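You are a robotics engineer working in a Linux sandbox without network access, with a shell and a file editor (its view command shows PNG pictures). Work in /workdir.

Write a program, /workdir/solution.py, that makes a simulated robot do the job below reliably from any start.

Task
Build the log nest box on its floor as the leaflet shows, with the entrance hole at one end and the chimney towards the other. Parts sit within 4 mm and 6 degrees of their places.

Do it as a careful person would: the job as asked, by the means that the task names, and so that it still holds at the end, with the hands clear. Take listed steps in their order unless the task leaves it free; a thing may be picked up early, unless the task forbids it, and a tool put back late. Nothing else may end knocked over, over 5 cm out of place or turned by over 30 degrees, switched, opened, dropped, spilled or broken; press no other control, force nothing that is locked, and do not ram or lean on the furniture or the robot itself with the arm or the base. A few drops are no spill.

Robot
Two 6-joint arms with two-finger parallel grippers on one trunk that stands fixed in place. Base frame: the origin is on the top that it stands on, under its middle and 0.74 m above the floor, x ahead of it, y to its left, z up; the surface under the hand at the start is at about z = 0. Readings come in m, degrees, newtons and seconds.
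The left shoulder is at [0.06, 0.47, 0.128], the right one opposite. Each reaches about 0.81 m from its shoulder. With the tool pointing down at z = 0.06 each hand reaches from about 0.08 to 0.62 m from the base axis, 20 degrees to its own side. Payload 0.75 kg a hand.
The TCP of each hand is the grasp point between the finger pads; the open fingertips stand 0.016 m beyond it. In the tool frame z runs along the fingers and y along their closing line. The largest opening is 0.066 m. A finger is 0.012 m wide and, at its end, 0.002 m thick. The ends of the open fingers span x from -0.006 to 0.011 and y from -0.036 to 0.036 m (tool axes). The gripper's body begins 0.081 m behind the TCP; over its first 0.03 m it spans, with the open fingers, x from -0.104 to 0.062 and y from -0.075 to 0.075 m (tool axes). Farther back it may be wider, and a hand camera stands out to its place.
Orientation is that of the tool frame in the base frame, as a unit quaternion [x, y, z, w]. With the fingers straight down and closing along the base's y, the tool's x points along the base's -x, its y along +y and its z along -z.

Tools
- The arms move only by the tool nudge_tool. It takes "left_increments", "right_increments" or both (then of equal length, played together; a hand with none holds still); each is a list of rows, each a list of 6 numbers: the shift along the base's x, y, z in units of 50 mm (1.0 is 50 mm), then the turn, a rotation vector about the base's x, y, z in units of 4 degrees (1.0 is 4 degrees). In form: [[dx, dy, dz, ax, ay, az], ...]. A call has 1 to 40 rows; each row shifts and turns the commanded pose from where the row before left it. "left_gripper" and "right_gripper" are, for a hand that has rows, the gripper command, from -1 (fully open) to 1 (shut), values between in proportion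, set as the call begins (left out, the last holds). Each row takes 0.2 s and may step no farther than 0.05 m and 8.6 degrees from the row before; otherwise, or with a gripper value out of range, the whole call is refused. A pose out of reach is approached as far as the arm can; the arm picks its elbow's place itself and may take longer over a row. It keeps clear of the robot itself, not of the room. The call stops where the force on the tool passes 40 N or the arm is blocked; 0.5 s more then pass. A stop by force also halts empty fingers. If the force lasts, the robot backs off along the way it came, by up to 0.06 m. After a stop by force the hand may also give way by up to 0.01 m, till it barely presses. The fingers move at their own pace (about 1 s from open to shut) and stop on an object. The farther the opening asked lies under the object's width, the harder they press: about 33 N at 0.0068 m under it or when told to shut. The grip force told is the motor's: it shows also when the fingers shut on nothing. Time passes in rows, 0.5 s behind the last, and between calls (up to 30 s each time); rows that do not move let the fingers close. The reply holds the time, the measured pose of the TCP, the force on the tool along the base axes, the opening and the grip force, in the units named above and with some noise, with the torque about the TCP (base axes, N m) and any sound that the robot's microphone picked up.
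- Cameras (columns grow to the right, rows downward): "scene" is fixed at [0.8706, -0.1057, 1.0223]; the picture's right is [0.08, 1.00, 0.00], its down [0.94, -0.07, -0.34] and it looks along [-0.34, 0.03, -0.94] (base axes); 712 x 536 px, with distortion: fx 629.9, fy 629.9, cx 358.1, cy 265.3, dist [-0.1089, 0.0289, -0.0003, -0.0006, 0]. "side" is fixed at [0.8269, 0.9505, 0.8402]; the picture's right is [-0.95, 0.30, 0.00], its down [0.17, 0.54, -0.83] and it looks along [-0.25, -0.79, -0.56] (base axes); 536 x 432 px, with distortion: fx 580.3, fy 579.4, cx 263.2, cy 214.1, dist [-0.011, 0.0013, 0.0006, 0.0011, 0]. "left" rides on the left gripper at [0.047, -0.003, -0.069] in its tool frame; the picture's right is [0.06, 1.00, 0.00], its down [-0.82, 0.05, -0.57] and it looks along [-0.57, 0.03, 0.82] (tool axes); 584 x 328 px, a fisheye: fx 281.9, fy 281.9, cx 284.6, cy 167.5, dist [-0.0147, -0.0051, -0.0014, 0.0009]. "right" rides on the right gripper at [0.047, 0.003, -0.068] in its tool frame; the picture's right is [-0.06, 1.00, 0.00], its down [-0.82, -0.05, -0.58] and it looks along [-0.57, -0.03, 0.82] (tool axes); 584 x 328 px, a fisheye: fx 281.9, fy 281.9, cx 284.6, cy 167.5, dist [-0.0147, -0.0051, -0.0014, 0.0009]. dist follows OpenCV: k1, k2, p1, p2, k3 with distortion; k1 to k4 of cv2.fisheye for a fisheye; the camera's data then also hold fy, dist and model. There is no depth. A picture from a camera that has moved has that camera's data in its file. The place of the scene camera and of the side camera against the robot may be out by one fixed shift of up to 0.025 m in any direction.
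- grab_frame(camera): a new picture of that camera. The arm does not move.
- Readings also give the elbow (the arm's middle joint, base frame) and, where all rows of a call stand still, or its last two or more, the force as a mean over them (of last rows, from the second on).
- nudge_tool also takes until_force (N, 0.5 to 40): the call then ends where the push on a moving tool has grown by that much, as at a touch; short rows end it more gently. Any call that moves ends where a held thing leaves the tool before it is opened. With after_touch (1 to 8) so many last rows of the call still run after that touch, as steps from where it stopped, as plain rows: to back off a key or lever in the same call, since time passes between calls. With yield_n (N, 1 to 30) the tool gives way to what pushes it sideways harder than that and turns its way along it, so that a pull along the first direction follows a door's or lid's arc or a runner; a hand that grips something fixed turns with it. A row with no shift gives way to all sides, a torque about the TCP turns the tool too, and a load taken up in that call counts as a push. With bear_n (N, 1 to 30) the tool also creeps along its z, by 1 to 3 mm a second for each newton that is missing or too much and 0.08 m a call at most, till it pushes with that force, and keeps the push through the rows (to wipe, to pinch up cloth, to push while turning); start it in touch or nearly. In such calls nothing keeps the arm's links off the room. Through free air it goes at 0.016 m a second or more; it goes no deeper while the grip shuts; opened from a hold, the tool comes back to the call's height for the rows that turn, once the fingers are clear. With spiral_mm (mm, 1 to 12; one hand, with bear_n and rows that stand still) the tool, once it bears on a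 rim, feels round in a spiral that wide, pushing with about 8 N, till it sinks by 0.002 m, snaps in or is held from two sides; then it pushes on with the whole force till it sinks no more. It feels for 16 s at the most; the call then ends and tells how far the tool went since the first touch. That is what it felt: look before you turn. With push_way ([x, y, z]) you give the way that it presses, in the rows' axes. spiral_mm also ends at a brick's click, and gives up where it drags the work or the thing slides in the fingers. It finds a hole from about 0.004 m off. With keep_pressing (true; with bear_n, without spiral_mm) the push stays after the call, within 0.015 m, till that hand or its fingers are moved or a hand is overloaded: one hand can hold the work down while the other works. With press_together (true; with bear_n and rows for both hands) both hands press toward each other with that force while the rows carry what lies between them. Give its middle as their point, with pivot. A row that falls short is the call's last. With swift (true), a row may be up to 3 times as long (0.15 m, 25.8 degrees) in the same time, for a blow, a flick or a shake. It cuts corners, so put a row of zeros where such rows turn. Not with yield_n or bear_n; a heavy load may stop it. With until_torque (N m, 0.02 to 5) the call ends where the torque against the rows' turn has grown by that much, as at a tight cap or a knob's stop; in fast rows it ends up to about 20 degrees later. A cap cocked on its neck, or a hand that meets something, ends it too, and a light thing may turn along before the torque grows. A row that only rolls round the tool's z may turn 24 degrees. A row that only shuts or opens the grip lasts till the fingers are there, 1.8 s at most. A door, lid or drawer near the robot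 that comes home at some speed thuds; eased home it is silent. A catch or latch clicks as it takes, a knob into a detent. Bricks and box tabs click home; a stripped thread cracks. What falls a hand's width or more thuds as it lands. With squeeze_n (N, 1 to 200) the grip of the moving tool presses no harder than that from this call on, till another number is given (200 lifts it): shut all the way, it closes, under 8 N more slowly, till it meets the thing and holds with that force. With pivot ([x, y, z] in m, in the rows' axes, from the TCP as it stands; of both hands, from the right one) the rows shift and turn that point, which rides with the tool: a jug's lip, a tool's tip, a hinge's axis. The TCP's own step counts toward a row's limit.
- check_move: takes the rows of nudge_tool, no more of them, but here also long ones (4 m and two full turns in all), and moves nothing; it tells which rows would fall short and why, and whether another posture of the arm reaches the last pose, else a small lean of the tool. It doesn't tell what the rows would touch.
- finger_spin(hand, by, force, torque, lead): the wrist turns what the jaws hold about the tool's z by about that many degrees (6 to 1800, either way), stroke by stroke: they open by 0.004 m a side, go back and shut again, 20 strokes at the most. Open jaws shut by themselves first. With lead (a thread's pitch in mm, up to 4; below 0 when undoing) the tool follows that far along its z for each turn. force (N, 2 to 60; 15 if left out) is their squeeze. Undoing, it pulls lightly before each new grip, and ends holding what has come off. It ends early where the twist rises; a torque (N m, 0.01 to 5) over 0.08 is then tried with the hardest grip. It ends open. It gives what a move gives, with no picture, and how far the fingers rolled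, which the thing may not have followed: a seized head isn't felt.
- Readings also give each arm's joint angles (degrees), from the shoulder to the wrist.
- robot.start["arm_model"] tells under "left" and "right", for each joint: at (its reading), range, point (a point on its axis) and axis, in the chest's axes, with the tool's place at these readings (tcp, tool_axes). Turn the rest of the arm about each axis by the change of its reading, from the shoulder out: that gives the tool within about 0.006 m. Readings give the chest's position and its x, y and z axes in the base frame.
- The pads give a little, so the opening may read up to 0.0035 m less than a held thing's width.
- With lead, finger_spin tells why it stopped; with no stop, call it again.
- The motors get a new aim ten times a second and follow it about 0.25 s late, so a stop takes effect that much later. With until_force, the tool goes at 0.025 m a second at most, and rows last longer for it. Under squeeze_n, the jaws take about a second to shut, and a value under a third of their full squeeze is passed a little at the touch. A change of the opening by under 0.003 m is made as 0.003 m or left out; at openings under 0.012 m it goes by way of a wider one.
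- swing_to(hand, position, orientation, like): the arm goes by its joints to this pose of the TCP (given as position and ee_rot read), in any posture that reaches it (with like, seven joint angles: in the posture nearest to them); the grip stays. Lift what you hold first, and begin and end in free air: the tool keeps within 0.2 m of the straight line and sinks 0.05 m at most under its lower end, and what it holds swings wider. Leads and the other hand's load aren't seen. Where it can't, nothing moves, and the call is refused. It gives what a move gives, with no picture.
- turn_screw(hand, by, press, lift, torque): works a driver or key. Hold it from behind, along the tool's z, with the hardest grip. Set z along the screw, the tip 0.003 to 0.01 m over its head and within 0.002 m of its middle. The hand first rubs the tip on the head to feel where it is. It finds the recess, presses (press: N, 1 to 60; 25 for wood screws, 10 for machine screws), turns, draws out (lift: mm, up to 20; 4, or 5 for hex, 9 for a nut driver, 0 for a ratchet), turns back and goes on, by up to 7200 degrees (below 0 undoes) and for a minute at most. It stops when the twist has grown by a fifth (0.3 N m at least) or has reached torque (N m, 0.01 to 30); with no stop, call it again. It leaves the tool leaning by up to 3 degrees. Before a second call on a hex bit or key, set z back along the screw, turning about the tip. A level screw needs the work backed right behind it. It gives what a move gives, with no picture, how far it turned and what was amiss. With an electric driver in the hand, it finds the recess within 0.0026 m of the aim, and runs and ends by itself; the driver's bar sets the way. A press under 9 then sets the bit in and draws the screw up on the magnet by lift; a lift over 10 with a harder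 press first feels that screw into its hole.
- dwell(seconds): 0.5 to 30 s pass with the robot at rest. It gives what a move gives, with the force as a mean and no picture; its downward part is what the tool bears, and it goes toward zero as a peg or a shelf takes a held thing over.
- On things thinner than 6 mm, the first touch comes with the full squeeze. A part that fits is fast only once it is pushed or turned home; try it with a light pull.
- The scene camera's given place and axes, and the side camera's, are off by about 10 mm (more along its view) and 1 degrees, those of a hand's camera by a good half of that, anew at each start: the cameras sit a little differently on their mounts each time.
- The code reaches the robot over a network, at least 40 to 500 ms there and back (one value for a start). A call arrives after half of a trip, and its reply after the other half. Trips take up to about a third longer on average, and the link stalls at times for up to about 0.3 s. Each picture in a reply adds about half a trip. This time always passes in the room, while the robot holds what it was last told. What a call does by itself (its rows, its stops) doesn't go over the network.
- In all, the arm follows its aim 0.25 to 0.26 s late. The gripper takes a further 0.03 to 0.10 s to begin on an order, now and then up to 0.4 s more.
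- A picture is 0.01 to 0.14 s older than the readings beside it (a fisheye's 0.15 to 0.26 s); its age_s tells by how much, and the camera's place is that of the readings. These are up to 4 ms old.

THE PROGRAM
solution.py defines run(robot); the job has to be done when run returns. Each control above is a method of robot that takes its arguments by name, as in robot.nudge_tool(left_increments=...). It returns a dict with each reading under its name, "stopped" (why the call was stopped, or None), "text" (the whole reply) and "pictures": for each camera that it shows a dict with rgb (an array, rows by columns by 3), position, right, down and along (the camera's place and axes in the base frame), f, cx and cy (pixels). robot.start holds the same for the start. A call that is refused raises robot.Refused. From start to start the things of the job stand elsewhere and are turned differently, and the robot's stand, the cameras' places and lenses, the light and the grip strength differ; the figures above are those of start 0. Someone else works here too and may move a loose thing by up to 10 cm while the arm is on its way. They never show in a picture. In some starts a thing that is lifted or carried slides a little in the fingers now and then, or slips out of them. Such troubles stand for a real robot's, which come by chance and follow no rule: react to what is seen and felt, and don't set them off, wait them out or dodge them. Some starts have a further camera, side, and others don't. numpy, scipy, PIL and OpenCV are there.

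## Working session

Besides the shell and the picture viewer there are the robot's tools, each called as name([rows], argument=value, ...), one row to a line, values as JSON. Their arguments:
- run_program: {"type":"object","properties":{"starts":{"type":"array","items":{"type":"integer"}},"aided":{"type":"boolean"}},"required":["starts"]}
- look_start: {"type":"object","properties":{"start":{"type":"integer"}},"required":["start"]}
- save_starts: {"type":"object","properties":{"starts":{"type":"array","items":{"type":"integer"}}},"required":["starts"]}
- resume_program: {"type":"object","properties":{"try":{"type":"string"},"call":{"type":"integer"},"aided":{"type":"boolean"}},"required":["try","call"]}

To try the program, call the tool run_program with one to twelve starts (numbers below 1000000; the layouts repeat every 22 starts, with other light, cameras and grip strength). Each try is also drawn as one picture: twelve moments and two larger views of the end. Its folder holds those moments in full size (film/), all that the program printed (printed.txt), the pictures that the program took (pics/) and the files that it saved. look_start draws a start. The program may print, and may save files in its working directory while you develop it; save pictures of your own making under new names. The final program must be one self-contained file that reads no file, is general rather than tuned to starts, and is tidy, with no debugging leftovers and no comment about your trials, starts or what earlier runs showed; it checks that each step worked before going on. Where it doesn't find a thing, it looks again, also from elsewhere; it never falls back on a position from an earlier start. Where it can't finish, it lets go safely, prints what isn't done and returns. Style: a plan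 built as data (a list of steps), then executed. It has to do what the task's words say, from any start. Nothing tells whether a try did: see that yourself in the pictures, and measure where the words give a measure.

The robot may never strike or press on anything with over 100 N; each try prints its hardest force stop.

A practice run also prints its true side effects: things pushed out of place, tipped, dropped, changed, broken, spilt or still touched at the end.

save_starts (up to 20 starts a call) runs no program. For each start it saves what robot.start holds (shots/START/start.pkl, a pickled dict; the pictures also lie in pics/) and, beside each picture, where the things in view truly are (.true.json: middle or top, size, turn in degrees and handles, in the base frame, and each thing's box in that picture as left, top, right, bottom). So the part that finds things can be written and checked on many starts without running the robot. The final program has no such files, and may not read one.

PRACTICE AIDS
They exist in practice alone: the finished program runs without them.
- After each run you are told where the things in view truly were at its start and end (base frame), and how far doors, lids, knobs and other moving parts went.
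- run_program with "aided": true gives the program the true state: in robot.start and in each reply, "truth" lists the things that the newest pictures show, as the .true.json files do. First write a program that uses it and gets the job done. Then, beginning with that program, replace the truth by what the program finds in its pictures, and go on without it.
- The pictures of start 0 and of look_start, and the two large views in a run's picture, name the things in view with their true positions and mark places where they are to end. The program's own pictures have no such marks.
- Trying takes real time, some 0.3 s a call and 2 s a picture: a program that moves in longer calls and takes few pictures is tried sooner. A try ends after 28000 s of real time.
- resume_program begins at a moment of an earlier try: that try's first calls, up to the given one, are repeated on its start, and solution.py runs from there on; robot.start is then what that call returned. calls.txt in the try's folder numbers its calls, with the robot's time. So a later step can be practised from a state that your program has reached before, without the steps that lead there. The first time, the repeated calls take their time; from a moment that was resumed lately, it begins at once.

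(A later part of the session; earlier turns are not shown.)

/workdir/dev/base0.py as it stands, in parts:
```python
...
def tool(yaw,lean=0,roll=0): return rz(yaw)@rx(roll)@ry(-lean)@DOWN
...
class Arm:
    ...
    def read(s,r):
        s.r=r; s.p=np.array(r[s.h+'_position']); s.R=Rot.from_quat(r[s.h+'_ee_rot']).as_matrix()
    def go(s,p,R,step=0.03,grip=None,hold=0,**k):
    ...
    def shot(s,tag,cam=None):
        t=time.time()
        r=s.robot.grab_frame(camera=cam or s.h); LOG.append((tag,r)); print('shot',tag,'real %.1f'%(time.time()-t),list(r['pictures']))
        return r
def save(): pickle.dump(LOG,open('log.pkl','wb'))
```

View /workdir/v/a.png

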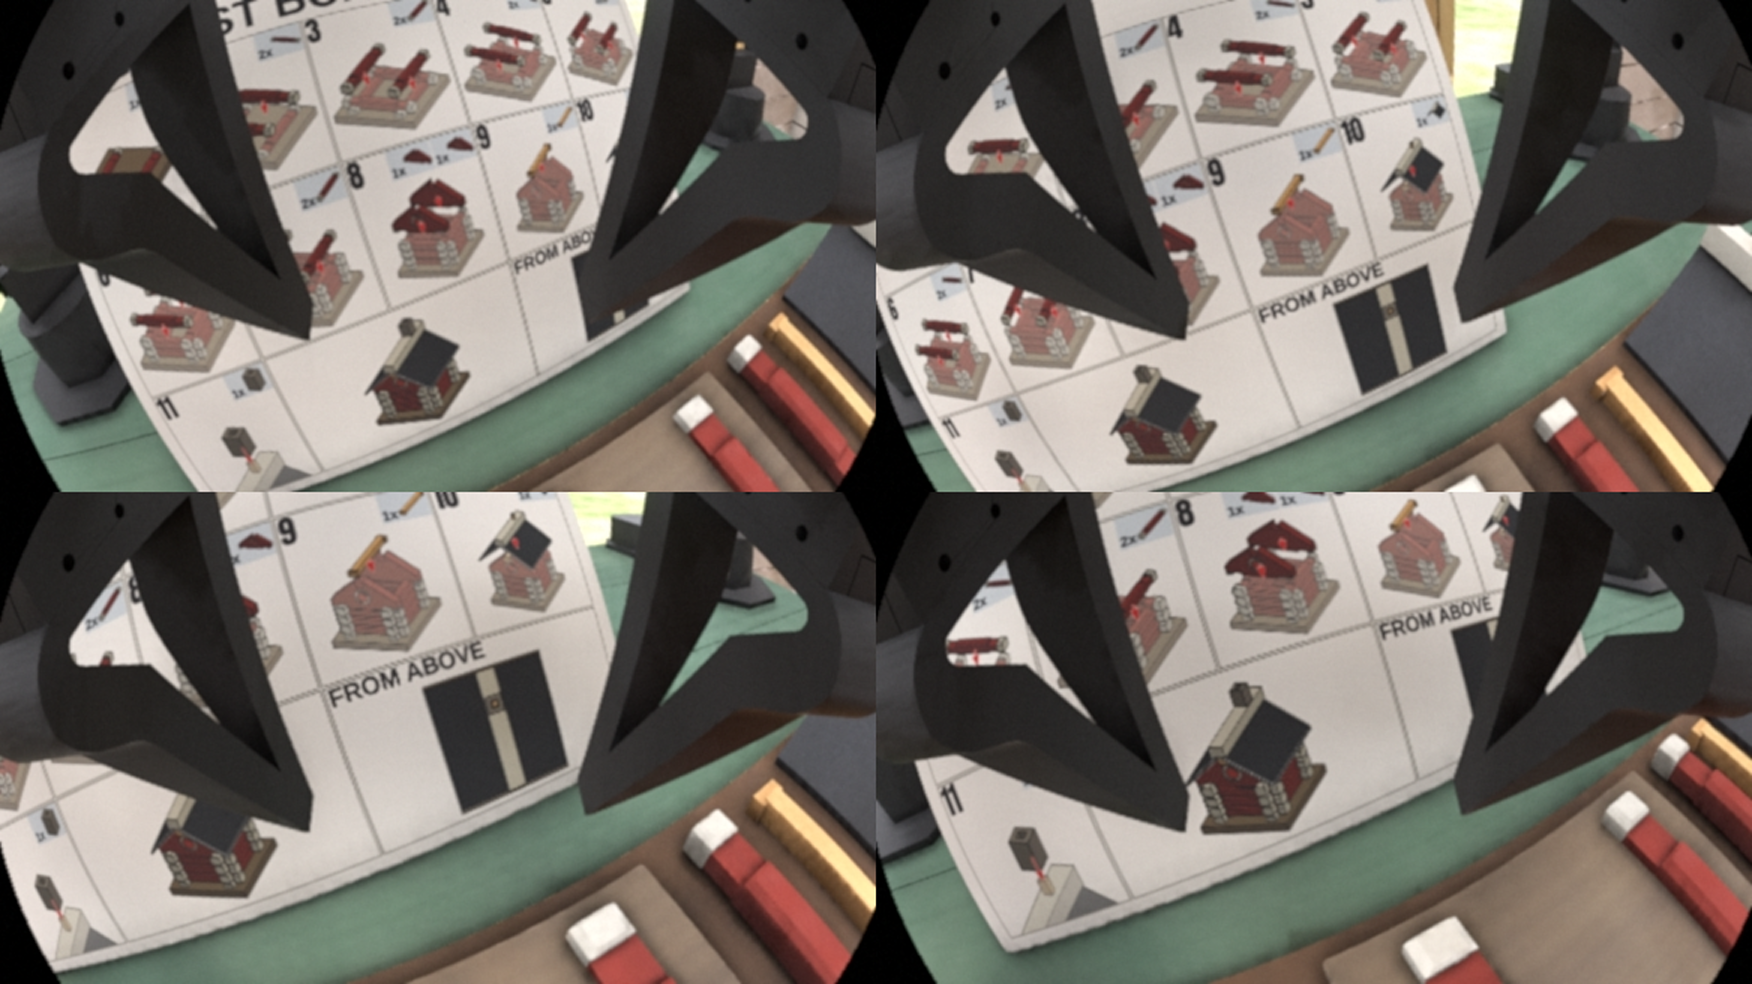

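View /workdir/runs/003_start0/film.png

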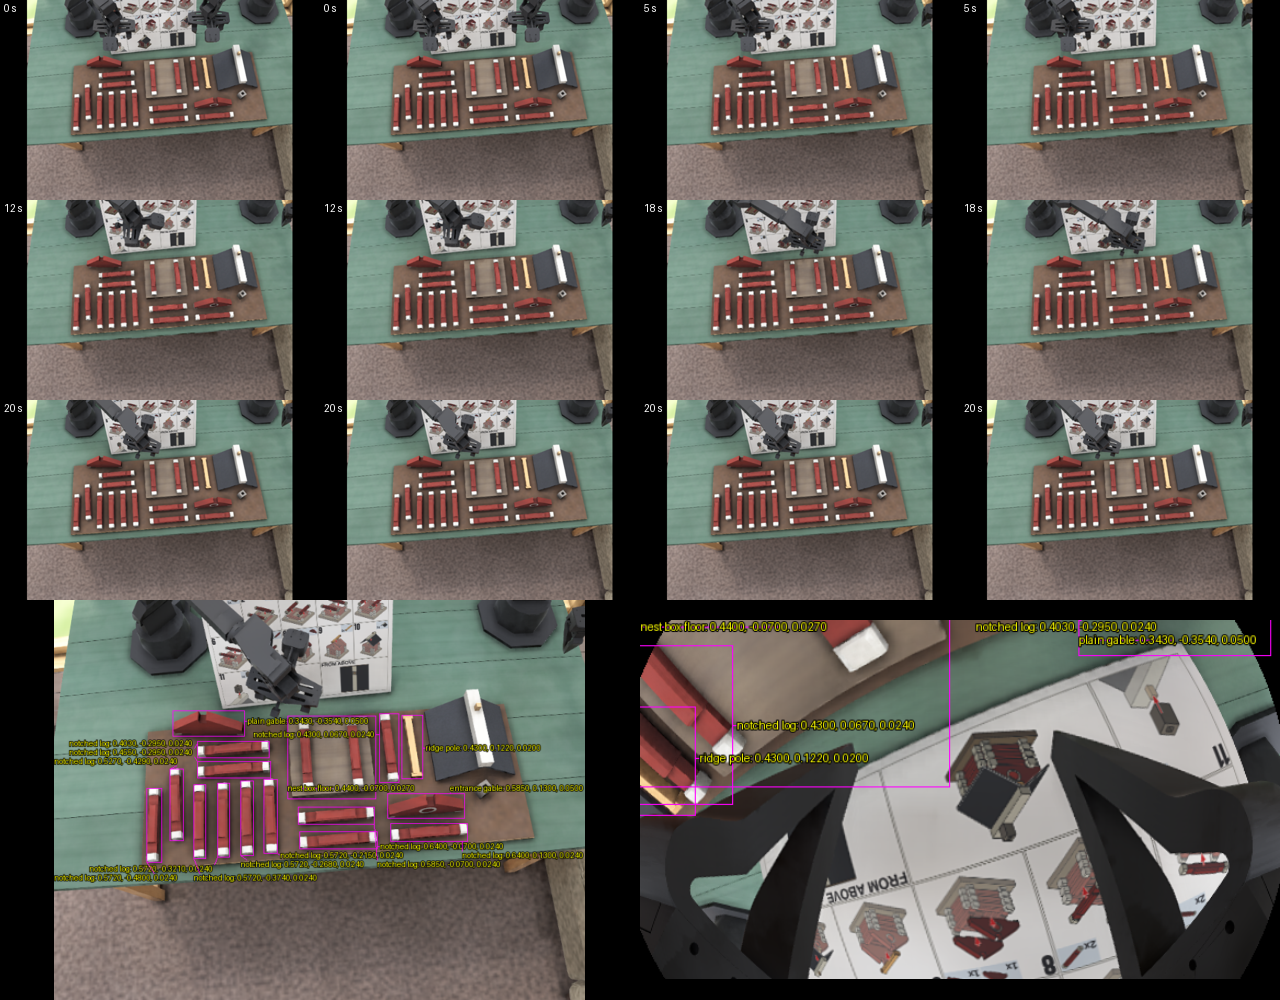

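```bash
cd /workdir; cat dev/base0.py - > solution.py <<'E'
def run(robot):
    R=Arm(robot,'right'); L=Arm(robot,'left')
    def v(A,tag,p,yaw,lean,grip=None):
        A.go(p,tool(yaw,lean),grip=grip,hold=3); r=A.shot(tag); r['state']=A.r
    v(R,'r0',[0.42,-0.33,0.20],0,-20)
    v(R,'r1',[0.52,-0.36,0.14],0,-10)
    v(R,'r2',[0.50,-0.50,0.14],60,0)
    v(R,'r3',[0.57,-0.53,0.09],90,10)
    v(R,'r4',[0.57,-0.55,0.04],90,42)
    v(R,'r5',[0.53,-0.53,0.035],90,45)
    v(R,'r6',[0.50,-0.55,0.10],90,30)
    v(R,'r7',[0.43,-0.43,0.07],90,30)
    v(R,'r8',[0.43,-0.41,0.04],90,42)
    v(R,'r9',[0.40,-0.50,0.14],90,20)
    v(R,'r10',[0.42,-0.35,0.14],150,0)
    v(R,'r11',[0.42,-0.35,0.08],170,15)
    v(R,'r12',[0.42,-0.25,0.18],90,0)
    v(R,'r13',[0.44,-0.19,0.07],90,30)
    v(R,'r14',[0.44,-0.10,0.12],90,0)
    for g in (0.5,0,-0.5,1): v(R,'g%s'%g,[0.44,-0.10,0.12],90,0,g)
    R.go([0.35,-0.35,0.25],tool(45,0))
    v(L,'l0',[0.42,0.14,0.16],0,-10)
    v(L,'l1',[0.49,0.13,0.07],0,35)
    v(L,'l2',[0.42,0.14,0.16],-60,0)
    v(L,'l3',[0.43,0.13,0.075],-60,-10)
    v(L,'l4',[0.42,0.25,0.2],0,-10)
    v(L,'l5',[0.28,0.28,0.2],0,10)
    v(L,'l6',[0.26,0.28,0.05],0,40)
    v(L,'l7',[0.26,0.30,0.2],0,10)
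    v(L,'l8',[0.43,0.45,0.2],-90,10)
    v(L,'l9',[0.43,0.44,0.09],-90,40)
    v(L,'l10',[0.57,0.38,0.14],-90,10)
    v(L,'l11',[0.57,0.32,0.05],-90,30)
    v(L,'l12',[0.56,0.28,0.10],-90,0)
    save()
E
cat > dev/show.py <<'E'
import pickle,cv2,numpy as np,sys
L=dict(pickle.load(open(sys.argv[1]+'/log.pkl','rb')))
s=float(sys.argv[2]); nc=int(sys.argv[3])
ims=[]
for t in sys.argv[4:]:
    im=np.ascontiguousarray(list(L[t]['pictures'].values())[0]['rgb'][::-1,::-1,::-1])
    im=cv2.resize(im,None,fx=s,fy=s,interpolation=cv2.INTER_CUBIC); cv2.putText(im,t,(5,25),0,.8,(0,255,255),2); ims.append(im)
while len(ims)%nc: ims.append(ims[0]*0)
cv2.imwrite('/workdir/v/a.png',np.vstack([np.hstack(ims[i:i+nc]) for i in range(0,len(ims),nc)]))
E
```

```text
(no output)
```

run_program(starts=[0], aided=true)

```text
start 0: the program ran to its end; ended at 81 s after 65 calls; force stops 0; side effects: none; picture: runs/004_start0/film.png
truly, at the start (base frame, m): nest box floor middle [0.44, -0.07, 0.027], turned 90.0 degrees; notched log middle [0.572, -0.215, 0.024], turned 180.0 degrees; notched log middle [0.572, -0.268, 0.024], turned 180.0 degrees; notched log middle [0.572, -0.321, 0.024], turned 180.0 degrees; notched log middle [0.572, -0.374, 0.024], turned 180.0 degrees; notched log middle [0.527, -0.429, 0.024], turned -177.0 degrees; notched log middle [0.572, -0.48, 0.024], turned 180.0 degrees; notched log middle [0.455, -0.295, 0.024], turned 90.0 degrees; notched log middle [0.403, -0.295, 0.024], turned 90.0 degrees; notched log middle [0.64, -0.07, 0.024], turned 90.0 degrees; notched log middle [0.585, -0.07, 0.024], turned 90.0 degrees; notched log middle [0.64, 0.13, 0.024], turned 90.0 degrees; notched log middle [0.43, 0.067, 0.024],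 turned 180.0 degrees; entrance gable middle [0.585, 0.13, 0.05], turned 90.0 degrees; plain gable middle [0.343, -0.354, 0.05], turned 84.0 degrees; ridge pole middle [0.43, 0.122, 0.02], turned 90.0 degrees
truly, at the end (base frame, m): nest box floor middle [0.44, -0.07, 0.027], turned 90.0 degrees; notched log middle [0.572, -0.215, 0.024], turned 180.0 degrees; notched log middle [0.572, -0.268, 0.024], turned 180.0 degrees; notched log middle [0.572, -0.321, 0.024], turned 180.0 degrees; notched log middle [0.572, -0.374, 0.024], turned 180.0 degrees; notched log middle [0.527, -0.429, 0.024], turned -177.0 degrees; notched log middle [0.572, -0.48, 0.024], turned 180.0 degrees; notched log middle [0.455, -0.295, 0.024], turned 90.0 degrees; notched log middle [0.403, -0.295, 0.024], turned 90.0 degrees; notched log middle [0.64, -0.07, 0.024], turned 90.0 degrees; notched log middle [0.585, -0.07, 0.024], turned 90.0 degrees; notched log middle [0.64, 0.13, 0.024], turned 90.0 degrees; notched log middle [0.43, 0.067, 0.024], turned 180.0 degrees; entrance gable middle [0.585, 0.13, 0.05], turned 90.0 degrees; plain gable middle [0.343, -0.354, 0.05], turned 84.0 degrees; ridge pole middle [0.43, 0.122, 0.02], turned 90.0 degrees
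] [0.  1.8 0. ] F [-2.9, -2.8, 1.1] w 0.0166 None []
shot g0.5 real 0.8 ['right']
right t=40.20 real 1.0 cmd [ 0.44 -0.1   0.12] err [-1.6 -2.2 -3.9] [0.  1.8 0. ] F [-5.5, -4.7, -2.0] w 0.0324 None []
shot g0 real 0.6 ['right']
right t=42.00 real 1.0 cmd [ 0.44 -0.1   0.12] err [-1.1 -2.2 -3.7] [0.  1.8 0. ] F [-5.4, -4.6, -1.1] w 0.0495 None []
shot g-0.5 real 0.6 ['right']
right t=44.10 real 1.3 cmd [ 0.44 -0.1   0.12] err [-0.8 -2.1 -3. ] [-0.2  1.6  0. ] F [-6.6, -7.5, -2.4] w 0.0 None []
shot g1 real 0.8 ['right']
right t=46.90 real 1.5 cmd [ 0.35 -0.35  0.25] err [ 2.4  1.9 -1. ] [0.7 1.  0.4] F [5.9, 2.1, 2.7] w 0.0 None []
left t=48.90 real 1.1 cmd [0.42 0.14 0.16] err [-1.7  2.6  0.2] [ 0.  -0.   0.6] F [-7.6, 6.6, -2.3] w 0.066 None []
shot l0 real 0.6 ['left']
left t=51.60 real 1.6 cmd [0.49 0.13 0.07] err [-1.   4.3 -0.6] [-0.2  0.1 -0.5] F [3.9, -3.4, 1.1] w 0.066 None []
shot l1 real 1.0 ['left']
left t=55.00 real 1.8 cmd [0.42 0.14 0.16] err [-4.5  1.   0.4] [-0.3  1.8 -0.2] F [-10.0, 7.6, -3.1] w 0.066 None []
shot l2 real 0.8 ['left']
left t=56.90 real 1.3 cmd [0.43  0.13  0.075] err [-2.4  5.3 -0.3] [-0.5  1.8  0.3] F [-9.9, 9.8, -1.8] w 0.066 None []
shot l3 real 0.9 ['left']
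left t=60.00 real 1.9 cmd [0.42 0.25 0.2 ] err [ 1.2 -1.7 -3. ] [-0.4  0.2 -0.2] F [10.4, -6.2, 2.3] w 0.066 None []
shot l4 real 0.6 ['left']
left t=62.40 real 1.3 cmd [0.28 0.28 0.2 ] err [0.9 1.  4.7] [-0.6  0.1 -0. ] F [5.7, -3.8, 2.3] w 0.066 None []
shot l5 real 0.9 ['left']
left t=64.90 real 1.4 cmd [0.26 0.28 0.05] err [ 0.1  1.8 10. ] [-1.  -0.6 -0.5] F [1.3, -1.4, 3.7] w 0.066 None []
shot l6 real 0.6 ['left']
left t=67.50 real 1.5 cmd [0.26 0.3  0.2 ] err [-3.6  3.1  3.1] [-0.5 -0.3 -0.4] F [-5.2, 2.9, -4.7] w 0.066 None []
shot l7 real 0.9 ['left']
left t=71.40 real 2.4 cmd [0.43 0.45 0.2 ] err [-3.8 -0.8  3. ] [-0.7  2.6 -0.1] F [-7.9, -0.7, -3.6] w 0.066 None []
shot l8 real 0.8 ['left']
left t=73.80 real 1.4 cmd [0.43 0.44 0.09] err [-0.2 -1.5  7.4] [-0.5  1.6 -0.8] F [1.7, 0.6, 4.6] w 0.066 None []
shot l9 real 0.9 ['left']
left t=76.30 real 1.8 cmd [0.57 0.38 0.14] err [-3.5  0.7 -0.7] [-0.6  2.7 -0.2] F [-14.9, 1.3, -2.7] w 0.066 None []
shot l10 real 0.7 ['left']
left t=78.50 real 1.4 cmd [0.57 0.32 0.05] err [-2.3 -1.4  4.8] [-0.1  1.7 -0.9] F [2.7, -0.9, 2.2] w 0.066 None []
shot l11 real 0.6 ['left']
left t=80.80 real 1.3 cmd [0.56 0.28 0.1 ] err [-4.3  2.5 -0.7] [-0.3  2.4  0.2] F [-14.1, 5.7, -3.7] w 0.066 None []
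shot l12 real 0.9 ['left']
```

```bash
cd /workdir; python3 dev/show.py runs/004_start0 1.6 2 r4 r5 r8 r11 r13 r14; cp v/a.png v/b.png; python3 dev/show.py runs/004_start0 1.6 2 l1 l3 l6 l9 l11 l12
```

```text
(no output)
```

View /workdir/v/b.png

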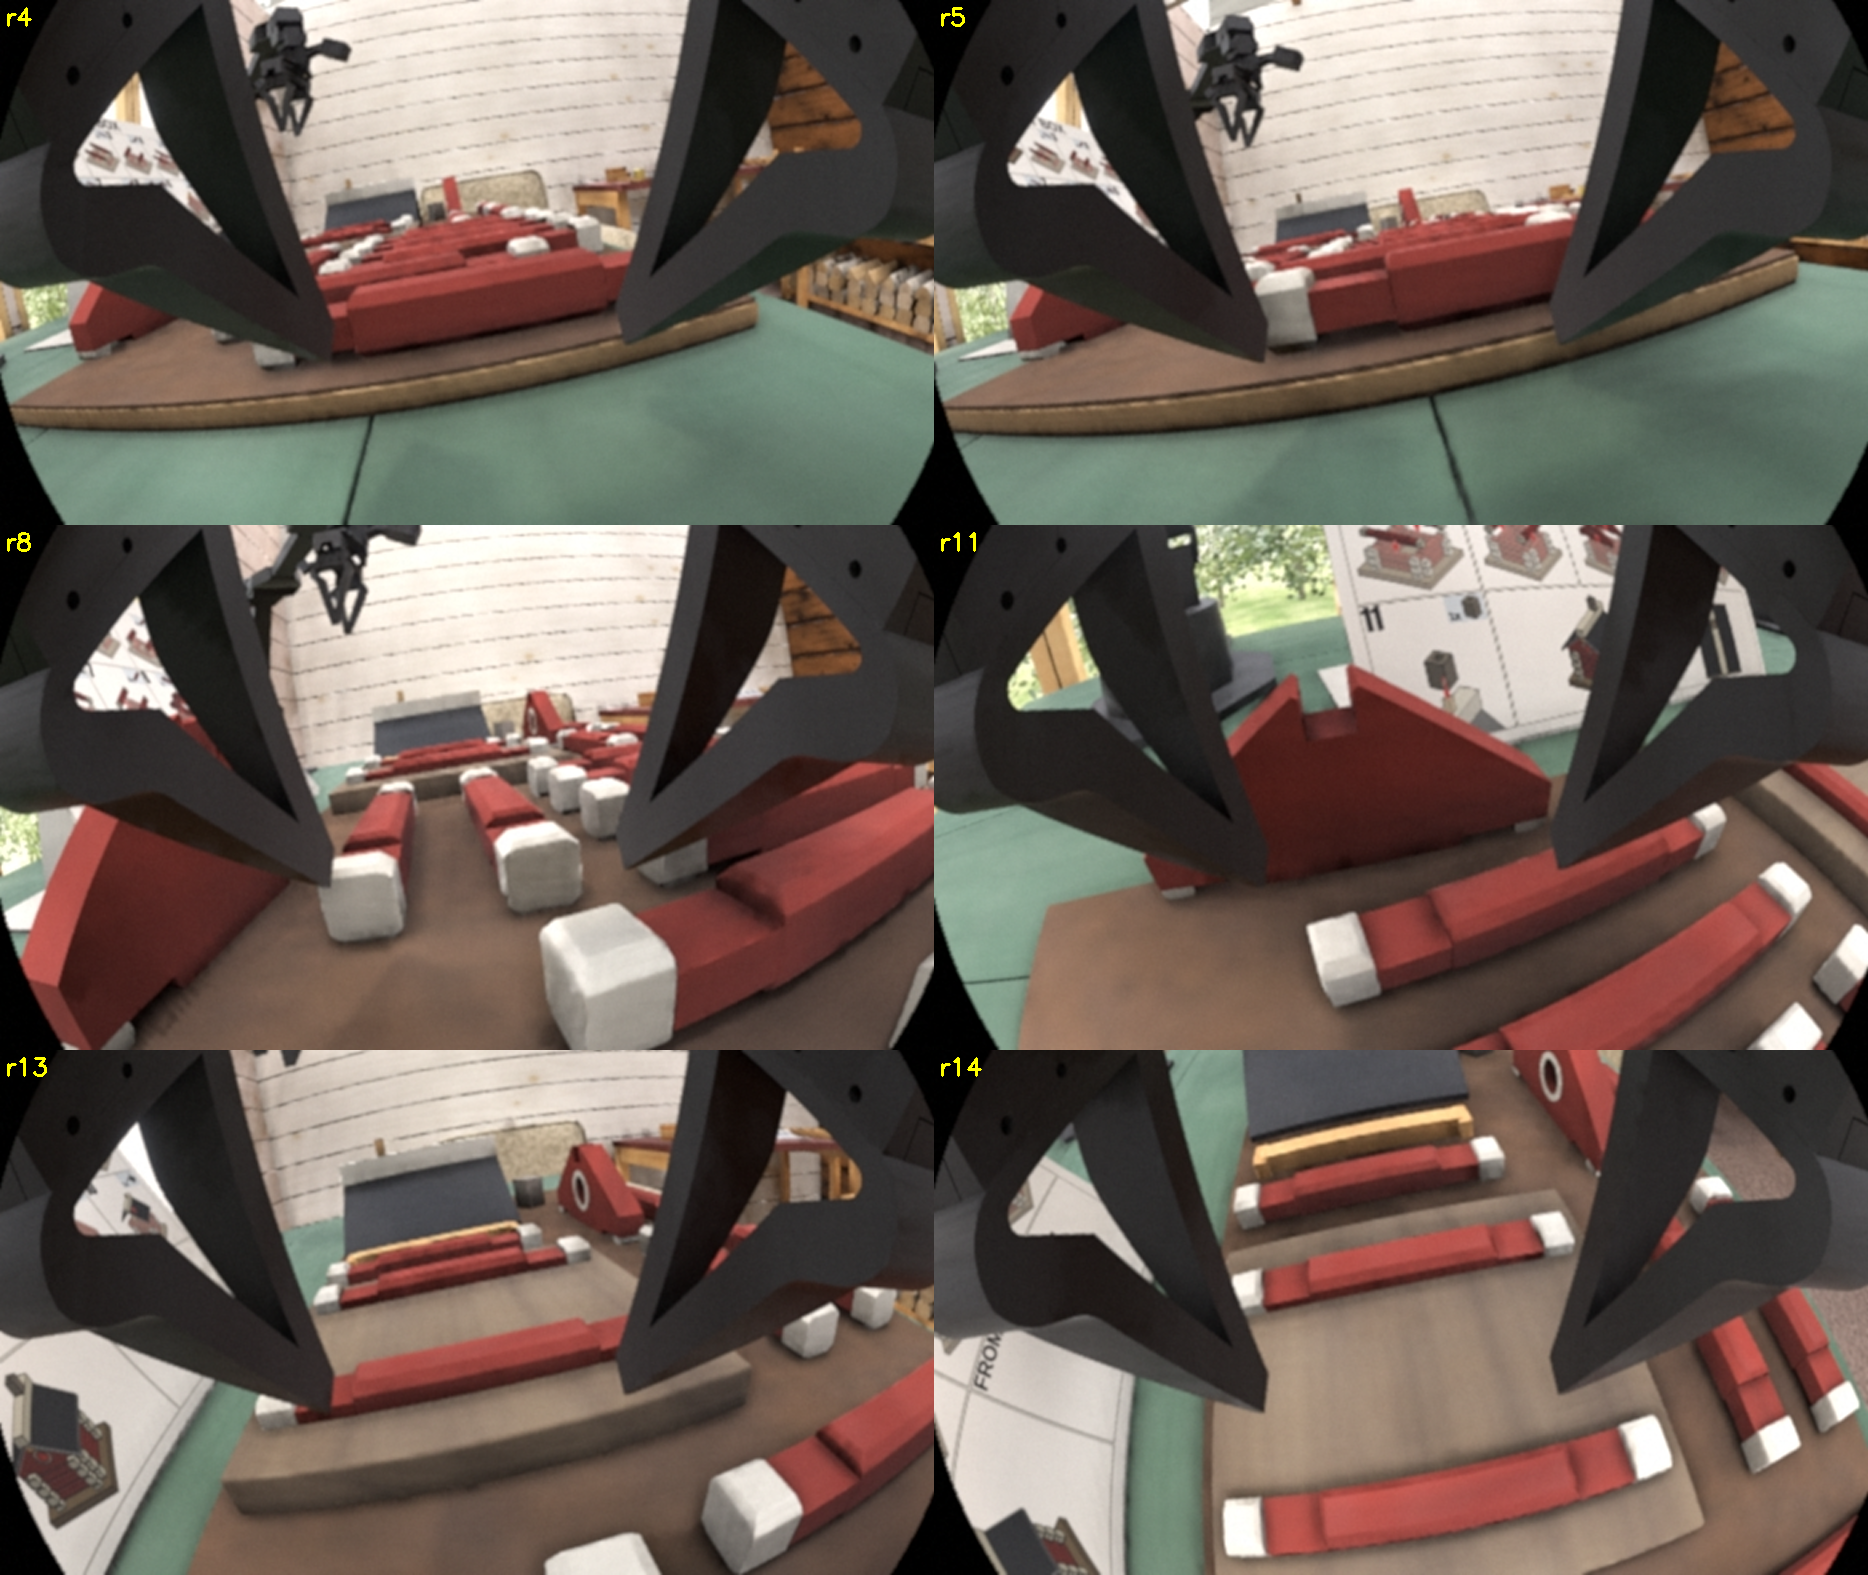

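View /workdir/v/a.png

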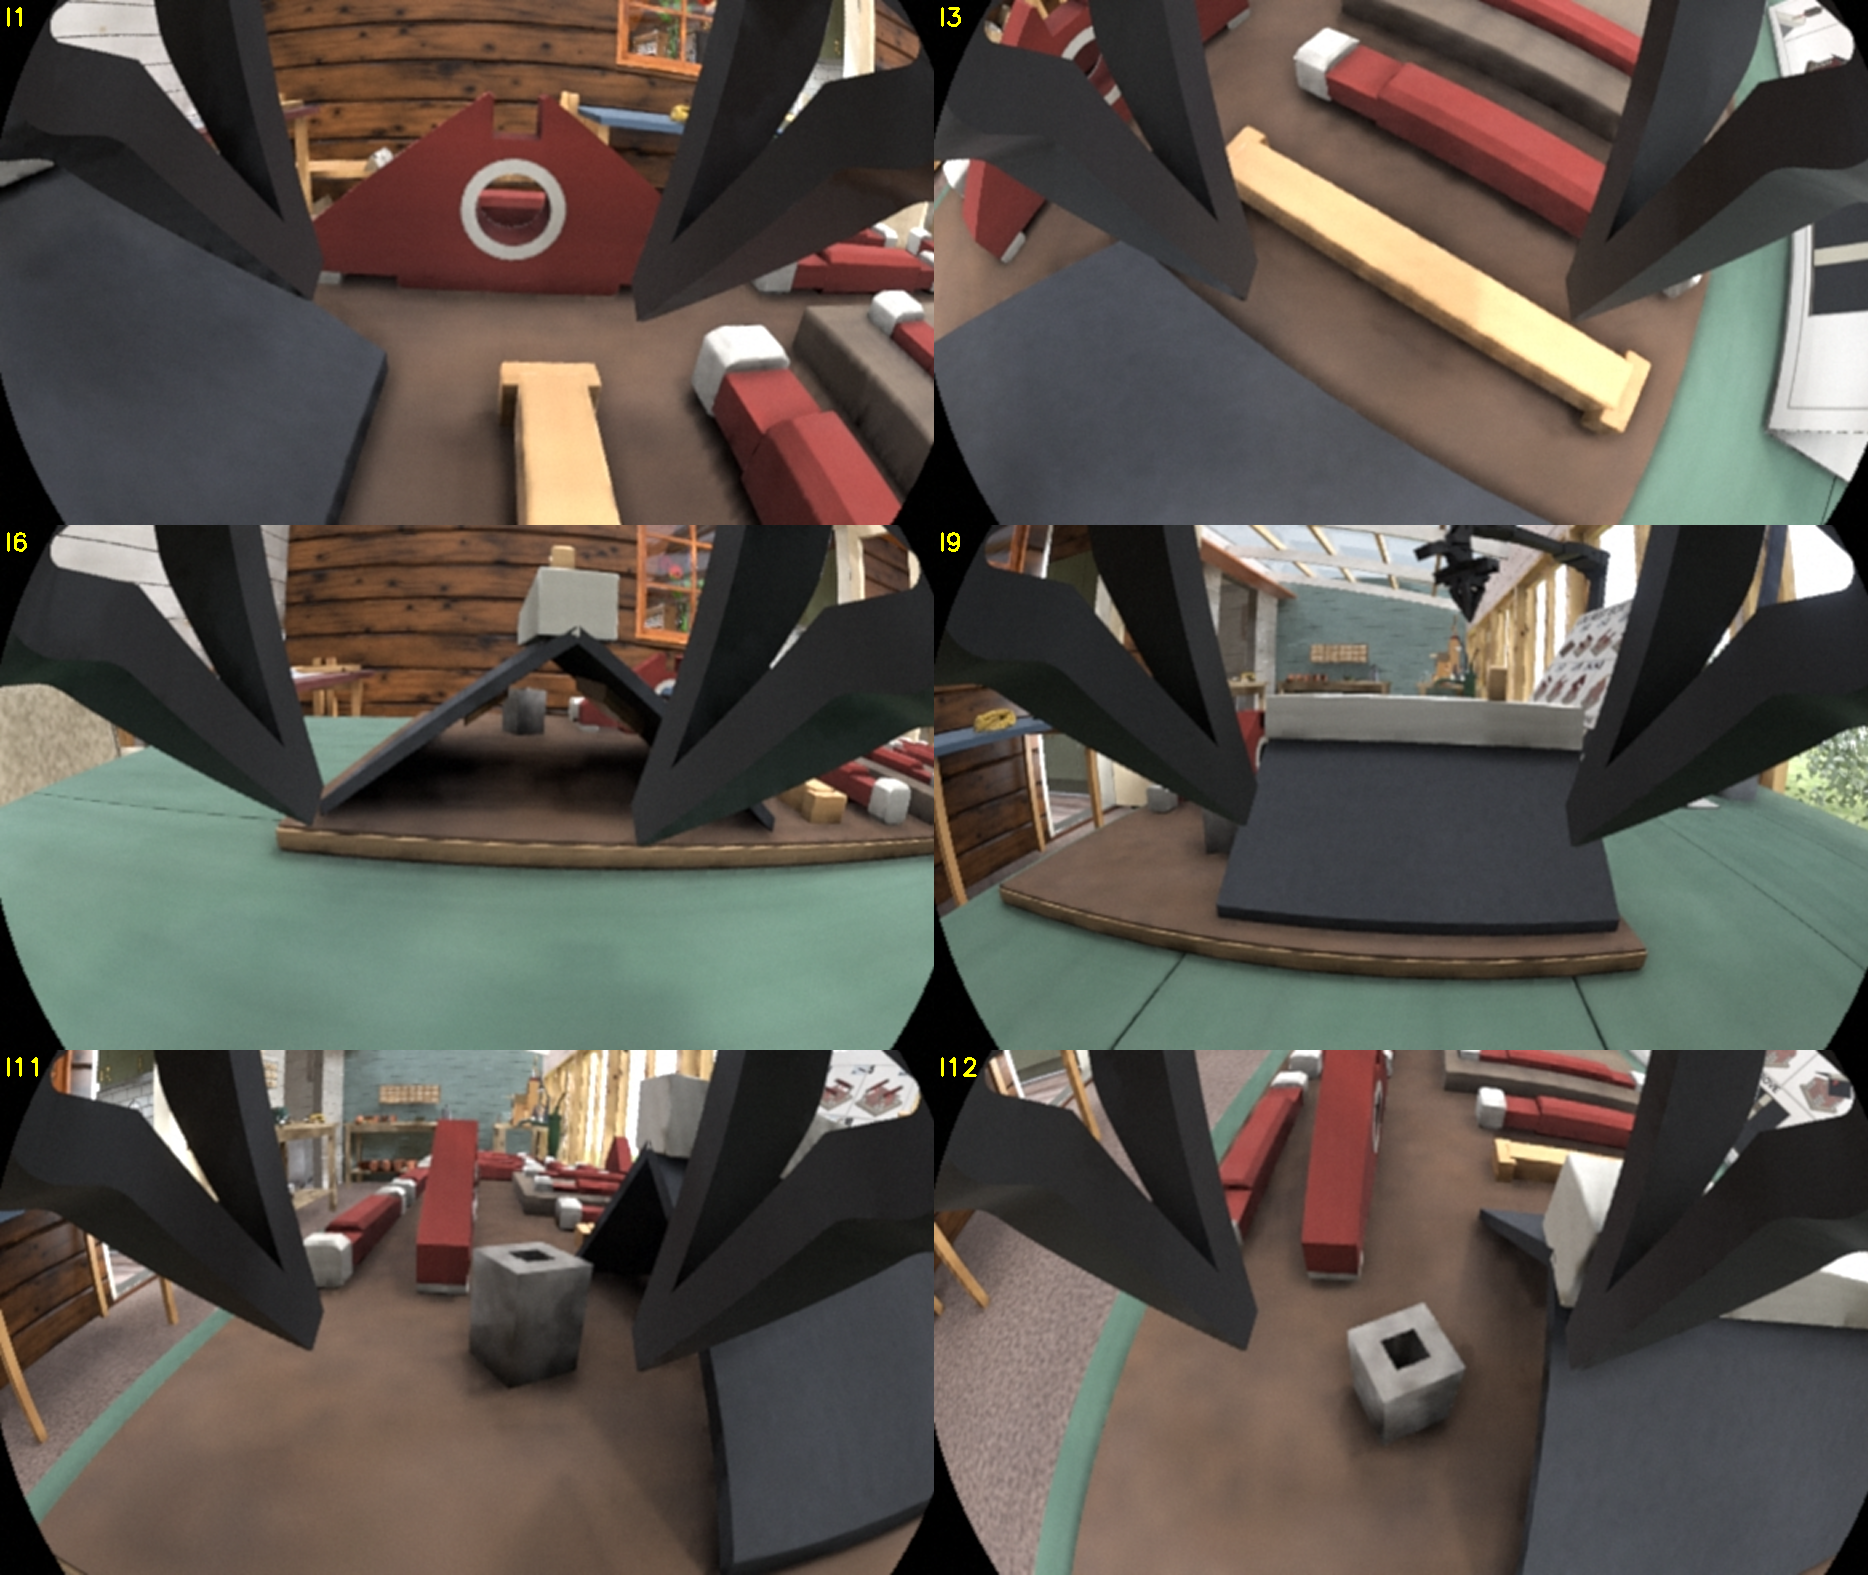

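```bash
cd /workdir; mkdir -p src; cat > src/a_geometry.py <<'E'
import itertools
from dataclasses import dataclass, field

import cv2
import numpy as np
from scipy.spatial import ConvexHull
from scipy.spatial.transform import Rotation

MM = 0.001
DEG = np.pi / 180


# ---------------------------------------------------------------- rigid poses (4 x 4 matrices)

def pose(position=(0, 0, 0), rotation=None):
    T = np.eye(4)
    T[:3, 3] = position
    if rotation is not None:
        T[:3, :3] = rotation
    return T


def turn(axis, degrees):
    """The pose that turns about the x, y or z axis."""
    i, j = {"x": (1, 2), "y": (2, 0), "z": (0, 1)}[axis]
    c, s = np.cos(degrees * DEG), np.sin(degrees * DEG)
    T = np.eye(4)
    T[i, i], T[i, j], T[j, i], T[j, j] = c, -s, s, c
    return T


def shift(x=0.0, y=0.0, z=0.0):
    return pose((x, y, z))


def inverse(T):
    return pose(-T[:3, :3].T @ T[:3, 3], T[:3, :3].T)


def apply(T, points):
    return points @ T[:3, :3].T + T[:3, 3]


def unit(v):
    return v / np.maximum(np.linalg.norm(v, axis=-1, keepdims=True), 1e-12)


def moved(T, step):
    """T after a shift and a turn about its own origin, both given in the base axes."""
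    return pose(T[:3, 3] + step[:3], cv2.Rodrigues(np.array(step[3:], float))[0] @ T[:3, :3])


def gap(T, origin):
    """The step for which moved(origin, step) is T."""
    rotation = Rotation.from_matrix(T[:3, :3] @ origin[:3, :3].T).as_rotvec()
    return np.concatenate([T[:3, 3] - origin[:3, 3], rotation])


def distance(T, other):
    """Metres and degrees between two poses."""
    step = gap(T, other)
    return np.linalg.norm(step[:3]), np.linalg.norm(step[3:]) / DEG


def heading(T):
    return np.arctan2(T[1, 0], T[0, 0]) / DEG


def cross_matrix(v):
    return np.array([[0, -v[2], v[1]], [v[2], 0, -v[0]], [-v[1], v[0], 0]])
E
cat > dev/dims.py <<'E'
D=dict(Lh=83,W=11,H=11.5,ch=3.5,n0=43,n1=69,neck=7.5,ec=2,bc=1.5,slab=18,sillx=56,F=94,
 gH=76,gEnd=19,slotw=9.5,slotz=60,gnotch=4,gfoot=4,holez=32,holer=13,ringr=18,
 pL=78,pc=6,pw=8,pcw=12,
 rL=90,rW=95,rH=72,rt=5,bw=13,bz0=72,bz1=96,bL=90,pegx=45,pegw=4.5,pegh=16,
 cw=13,cH=17,chole=6)
E
cat > dev/vis0.py <<'E'
exec(open('/workdir/src/a_geometry.py').read())
exec(open('/workdir/dev/dims.py').read())
RED,WHITE,FLOOR,BOARD,TABLE,PINE,SLATE,STONE,BLACK,OTHER=range(10)
def box(x0,x1,y0,y1,z0,z1): return np.array(list(itertools.product((x0,x1),(y0,y1),(z0,z1))),float)
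def ring(x,w,h,c,z0=None):
    p=[(x,sy*a,sz*b) for sy in(-1,1) for sz in(-1,1) for a,b in((w,h-c),(w-c,h))]
    p=np.array(p,float)
    if z0 is not None: p=np.vstack([p[p[:,2]>0],[(x,w,z0),(x,-w,z0)]])
    return p
def prism_y(pts,w): return np.array([(x,y,z) for x,z in pts for y in(-w,w)],float)
def prism_x(pts,x0,x1): return np.array([(x,y,z) for y,z in pts for x in(x0,x1)],float)
def mirror(b): return [(c,v*[-1,1,1]) for c,v in b]
def log_b(d,z0=None):
    g=type('g',(),d)
    body=np.vstack([ring(s*(g.n0-g.bc),g.W,g.H,g.ch,z0) for s in(-1,1)]+[ring(s*g.n0,g.W-g.bc,g.H-g.bc,g.ch-.586*g.bc,z0) for s in(-1,1)])
    cap=np.vstack([ring(g.n1,g.W,g.H,g.ch,z0),ring(g.Lh-g.ec,g.W,g.H,g.ch,z0),ring(g.Lh,g.W-g.ec,g.H-g.ec,g.ch-.586*g.ec,z0)])
    e=[(WHITE,cap),(RED,box(g.n0-g.bc,g.n1,-g.W,g.W,-g.neck if z0 is None else z0,g.neck))]
    return [(RED,body)]+e+mirror(e)
def bodies(kind,d):
    g=type('g',(),d)
    if kind=='log': b=log_b(d)
    if kind=='floor':
        b=[(FLOOR,box(-g.F,g.F,-g.F,g.F,0,g.slab))]
        for s in(-1,1): b+=[(c,v+[0,s*g.sillx,g.slab]) for c,v in log_b(d,0)]
    if kind in('gable','entrance'):
        e=[(RED,prism_y([(g.slotw,g.gnotch),(g.Lh,g.gnotch),(g.Lh,g.gEnd),(g.slotw,g.gH)],g.W)),(WHITE,box(g.n1,g.Lh,-g.W,g.W,0,g.gfoot))]
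        b=e+mirror(e)+[(RED,box(-g.n0,g.n0,-g.W,g.W,0,g.gnotch)),(RED,box(-g.slotw,g.slotw,-g.W,g.W,g.gnotch,g.slotz))]
        if kind=='entrance':
            a=np.arange(16)*np.pi/8
            b+=[(WHITE,prism_y(zip(g.ringr*np.cos(a),g.holez+g.ringr*np.sin(a)),g.W+.4)),(OTHER,prism_y(zip(g.holer*np.cos(a),g.holez+g.holer*np.sin(a)),g.W+.5))]
    if kind=='pole':
        e=[(PINE,box(g.pL-g.pc,g.pL,-g.pcw,g.pcw,-g.pw,g.pw))]
        b=e+mirror(e)+[(PINE,box(-g.pL+g.pc,g.pL-g.pc,-g.pw,g.pw,-g.pw,g.pw))]
    if kind=='roof':
        n=np.array([g.rH,g.rW])/np.hypot(g.rH,g.rW)*g.rt
        s=prism_x([(0,g.rH),(g.rW,0),(g.rW+n[0],n[1]),(n[0],g.rH+n[1])],-g.rL,g.rL)
        b=[(SLATE,s),(SLATE,s*[1,-1,1]),(WHITE,box(-g.bL,g.bL,-g.bw,g.bw,g.bz0,g.bz1)),(PINE,box(g.pegx-g.pegw,g.pegx+g.pegw,-g.pegw,g.pegw,g.bz1,g.bz1+g.pegh))]
    if kind=='chimney':
        b=[(STONE,box(-g.cw,g.cw,-g.cw,g.cw,-g.cH,g.cH)),(BLACK,box(-g.chole,g.chole,-g.chole,g.chole,-g.cH-.1,g.cH+.1))]
    if kind=='board': b=[(BOARD,box(-d.get('Bx',165),d.get('Bx',165),-d.get('By',440),d.get('By',440),-12,0))]
    return [(c,v*MM) for c,v in b]

class Shape:
    def __init__(s,bodies,spacing=0.001):
        s.bodies=bodies; planes=[]; S=[]; off=0
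        for colour,v in bodies:
            hull=ConvexHull(v); eq=hull.equations
            _,first,face=np.unique(np.round(eq*[1,1,1,100],4)+0.0,axis=0,return_index=True,return_inverse=True)
            planes.append(eq[first])
            for f,(tri,nb) in enumerate(zip(hull.simplices,hull.neighbors)):
                for k in range(3):
                    if nb[k]>f and eq[f,:3]@eq[nb[k],:3]<0.999:
                        i,j=np.delete(tri,k); L=np.linalg.norm(v[i]-v[j]); n=max(1,int(L/spacing))
                        for m in range(n): S.append((i+off,j+off,(m+.5)/n,m+1,*eq[f,:3],*eq[nb[k],:3],min(m+.5,n-m-.5)*L/n))
            off+=len(v)
        K=max(map(len,planes))
        s.planes=np.array([np.vstack([p,np.repeat(p[:1],K-len(p),0)]) for p in planes])
        s.colours=np.array([c for c,v in bodies]); s.V=np.vstack([v for c,v in bodies])
        s.lo,s.hi=s.V.min(0),s.V.max(0)
        S=np.array(S); s.i,s.j,s.t,s.m=S[:,0].astype(int),S[:,1].astype(int),S[:,2:3],S[:,3].astype(int)
        s.points=s.V[s.i]*(1-s.t)+s.V[s.j]*s.t; s.tangents=unit(s.V[s.j]-s.V[s.i]); s.n1,s.n2=S[:,4:7],S[:,7:10]; s.inset=S[:,10]
    def cast(s,o,d):
        with np.errstate(divide='ignore',invalid='ignore'):
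            a,b=(s.lo-o)/d,(s.hi-o)/d
            idx=np.flatnonzero(np.maximum(np.minimum(a,b).max(1),0)<=np.maximum(a,b).min(1))
            slope=(d[idx]@s.planes[...,:3].reshape(-1,3).T).reshape(len(idx),*s.planes.shape[:2])
            t=-(s.planes[...,:3]@o+s.planes[...,3])/slope
        tin=np.where(slope<0,t,-np.inf).max(2); tout=np.where(slope>0,t,np.inf).min(2)
        tin=np.where((tin<tout)&(tin>0),tin,np.inf)
        body=tin.argmin(1) if len(idx) else np.zeros(0,int)
        return idx,tin[np.arange(len(idx)),body],s.colours[body]

class Cam:
    def __init__(s,p):
        s.rgb=p['rgb']; s.h,s.w=s.rgb.shape[:2]; s.f=np.array([p['f'],p.get('fy',p['f'])]); s.c=np.array([p['cx'],p['cy']])
        s.k=np.array(p['dist']); s.fish=p['model']=='fisheye'
        s.T0=pose(p['position'],Rotation.from_matrix(np.column_stack([p['right'],p['down'],p['along']])).as_matrix()); s.T=s.T0.copy()
        s.img=s.rgb.astype(np.float32)
    def proj(s,X):
        k=s.k
        if s.fish:
            r=np.maximum(np.hypot(X[:,0],X[:,1]),1e-9); a=np.arctan2(r,X[:,2]); b=a*a
            return X[:,:2]*(a*(1+b*(k[0]+b*(k[1]+b*(k[2]+b*k[3]))))/r)[:,None]*s.f+s.c
        x,y=(X[:,:2]/np.maximum(X[:,2:],1e-3)).T; b=x*x+y*y; g=1+b*(k[0]+b*(k[1]+b*k[4]))
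        return np.column_stack([x*g+2*k[2]*x*y+k[3]*(b+2*x*x),y*g+k[2]*(b+2*y*y)+2*k[3]*x*y])*s.f+s.c
    def rays(s,u):
        K=np.array([[s.f[0],0,s.c[0]],[0,s.f[1],s.c[1]],[0,0,1]]); u=np.array(u,float).reshape(-1,1,2)
        p=cv2.fisheye.undistortPoints(u,K,s.k) if s.fish else cv2.undistortPoints(u,K,s.k)
        return unit(np.column_stack([p.reshape(-1,2),np.ones(len(u))]))
    def sample(s,img,u):
        sh=u.shape[:-1]; m=u.reshape(sh[0],-1,2).astype(np.float32)
        return cv2.remap(img,m,None,cv2.INTER_LINEAR,borderMode=cv2.BORDER_REPLICATE).reshape(*sh,-1)

def cast(things,o,d):
    depth=np.full(len(d),np.inf); col=np.full(len(d),OTHER); who=np.full(len(d),-1)
    with np.errstate(divide='ignore'): t=-o[2]/d[:,2]
    depth[t>0]=t[t>0]; col[t>0]=TABLE
    for n,(sh,T) in enumerate(things):
        R=T[:3,:3]; idx,t,c=sh.cast((o-T[:3,3])@R,d@R); m=t<depth[idx]; idx=idx[m]
        depth[idx]=t[m]; col[idx]=c[m]; who[idx]=n
    return depth,col,who

def edges(cam,things,px=5,allv=False):
    o=cam.T[:3,3]; Ti=inverse(cam.T); P=[];Tn=[];W=[];I=[]
    for n,(sh,T) in enumerate(things):
        ol=(o-T[:3,3])@T[:3,:3]; v=ol-sh.points; r=np.linalg.norm(v,axis=1)
        st=np.maximum(1,np.round(px*r/cam.f[0]/0.001)).astype(int)
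        m=(((v*sh.n1).sum(1)>0)|((v*sh.n2).sum(1)>0))&((sh.m+st//2)%st==0)
        if not allv: m&=sh.inset>r/cam.f[0]*1.2
        idx=np.flatnonzero(m); P.append(apply(T,sh.points[idx])); Tn.append(sh.tangents[idx]@T[:3,:3].T); W.append(np.full(len(idx),n)); I.append(idx)
    P,Tn,W,I=map(np.concatenate,(P,Tn,W,I))
    X=apply(Ti,P); u=cam.proj(X)
    m=(X[:,2]>0.3*np.linalg.norm(X,axis=1))&(u[:,0]>3)&(u[:,0]<cam.w-4)&(u[:,1]>3)&(u[:,1]<cam.h-4)
    if cam.fish: m&=np.linalg.norm(u-cam.c,axis=1)<275
    P,Tn,W,I,u=P[m],Tn[m],W[m],I[m],u[m]
    r=np.linalg.norm(P-o,axis=1); d=(P-o)/r[:,None]; side=unit(np.cross(d,Tn))/cam.f[0]
    da,ca,wa=cast(things,o,d-.02*side); db,cb,wb=cast(things,o,d+.02*side)
    vis=(np.minimum(da,db)>r-0.0007)
    if allv: return u[vis],(ca!=cb)[vis]
    m=vis&(ca!=cb)
    P,Tn,W,I,u,d,side,ca,cb,r=[a[m] for a in(P,Tn,W,I,u,d,side,ca,cb,r)]
    m=(cast(things,o,d-2.5*side)[1]==ca)&(cast(things,o,d+2.5*side)[1]==cb)
    P,Tn,W,I,u,d,side,ca,cb,r=[a[m] for a in(P,Tn,W,I,u,d,side,ca,cb,r)]
    t=unit(cam.proj(apply(Ti,P+1e-5*Tn))-u); n=np.column_stack([-t[:,1],t[:,0]])
    e=((cam.proj(apply(Ti,P+side*r[:,None]*.01))-u)*n).sum(1)/.01
    n*=np.sign(e)[:,None]
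    g=side*(cam.f[0]**2*np.abs(e)/r)[:,None]
    return dict(P=P,W=W,I=I,u=u,n=n,g=g,a=ca,b=cb)

def overlay(cam,things,s=2,flip=True):
    im=cv2.resize(np.ascontiguousarray(cam.rgb[...,::-1]),None,fx=s,fy=s,interpolation=cv2.INTER_CUBIC)
    u,k=edges(cam,things,px=3,allv=True)
    for (x,y),kk in zip((u+.5)*s-.5,k): cv2.circle(im,(int(x*16),int(y*16)),10,(0,255,0) if kk else (255,255,0),-1,cv2.LINE_AA,4)
    return np.ascontiguousarray(im[::-1,::-1]) if flip and cam.fish else im
import json,glob,pickle
def from_truth(truth,S):
    out=[]
    for t in truth:
        k={'notched log':'log','entrance gable':'entrance','plain gable':'gable','ridge pole':'pole','nest box floor':'floor'}.get(t['name'])
        if not k: continue
        c=np.array(t['centre']); y=t['yaw']
        if k in('pole','floor'): y+=90
        if k in('floor','gable','entrance'): c[2]=t['foot_top_z'][0]
        if k=='log' and c[2]==.024: c[2]=.0235
        out.append((k,shift(*c)@turn('z',y)))
    return out
E
cat > dev/t1.py <<'E'
exec(open('/workdir/dev/vis0.py').read())
import time
S={k:Shape(bodies(k,D)) for k in 'log floor gable entrance pole roof chimney board'.split()}
st=pickle.load(open('shots/0/start.pkl','rb')); truth=json.load(open('shots/0/pics/000_scene.true.json'))['things']
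W=from_truth(truth,S)+[('board',shift(.505,-.07,.012)),('roof',shift(.43,.27,.012)@turn('z',180)),('chimney',shift(.56,.26,.029)@turn('z',30))]
th=[(S[k],T) for k,T in W]
c=Cam(st['pictures']['scene']); t=time.time(); E=edges(c,th); print(time.time()-t,len(E['u']))
a=overlay(c,th,2)[200:760]
c=Cam(st['pictures']['left']); t=time.time(); E=edges(c,th); print(time.time()-t,len(E['u']))
b=overlay(c,th,2)
cv2.imwrite('v/a.png',np.vstack([a[:,150:150+1168],b]))
E
python3 dev/t1.py
```

```text
0.03265500068664551 1166
0.03149986267089844 1080
```

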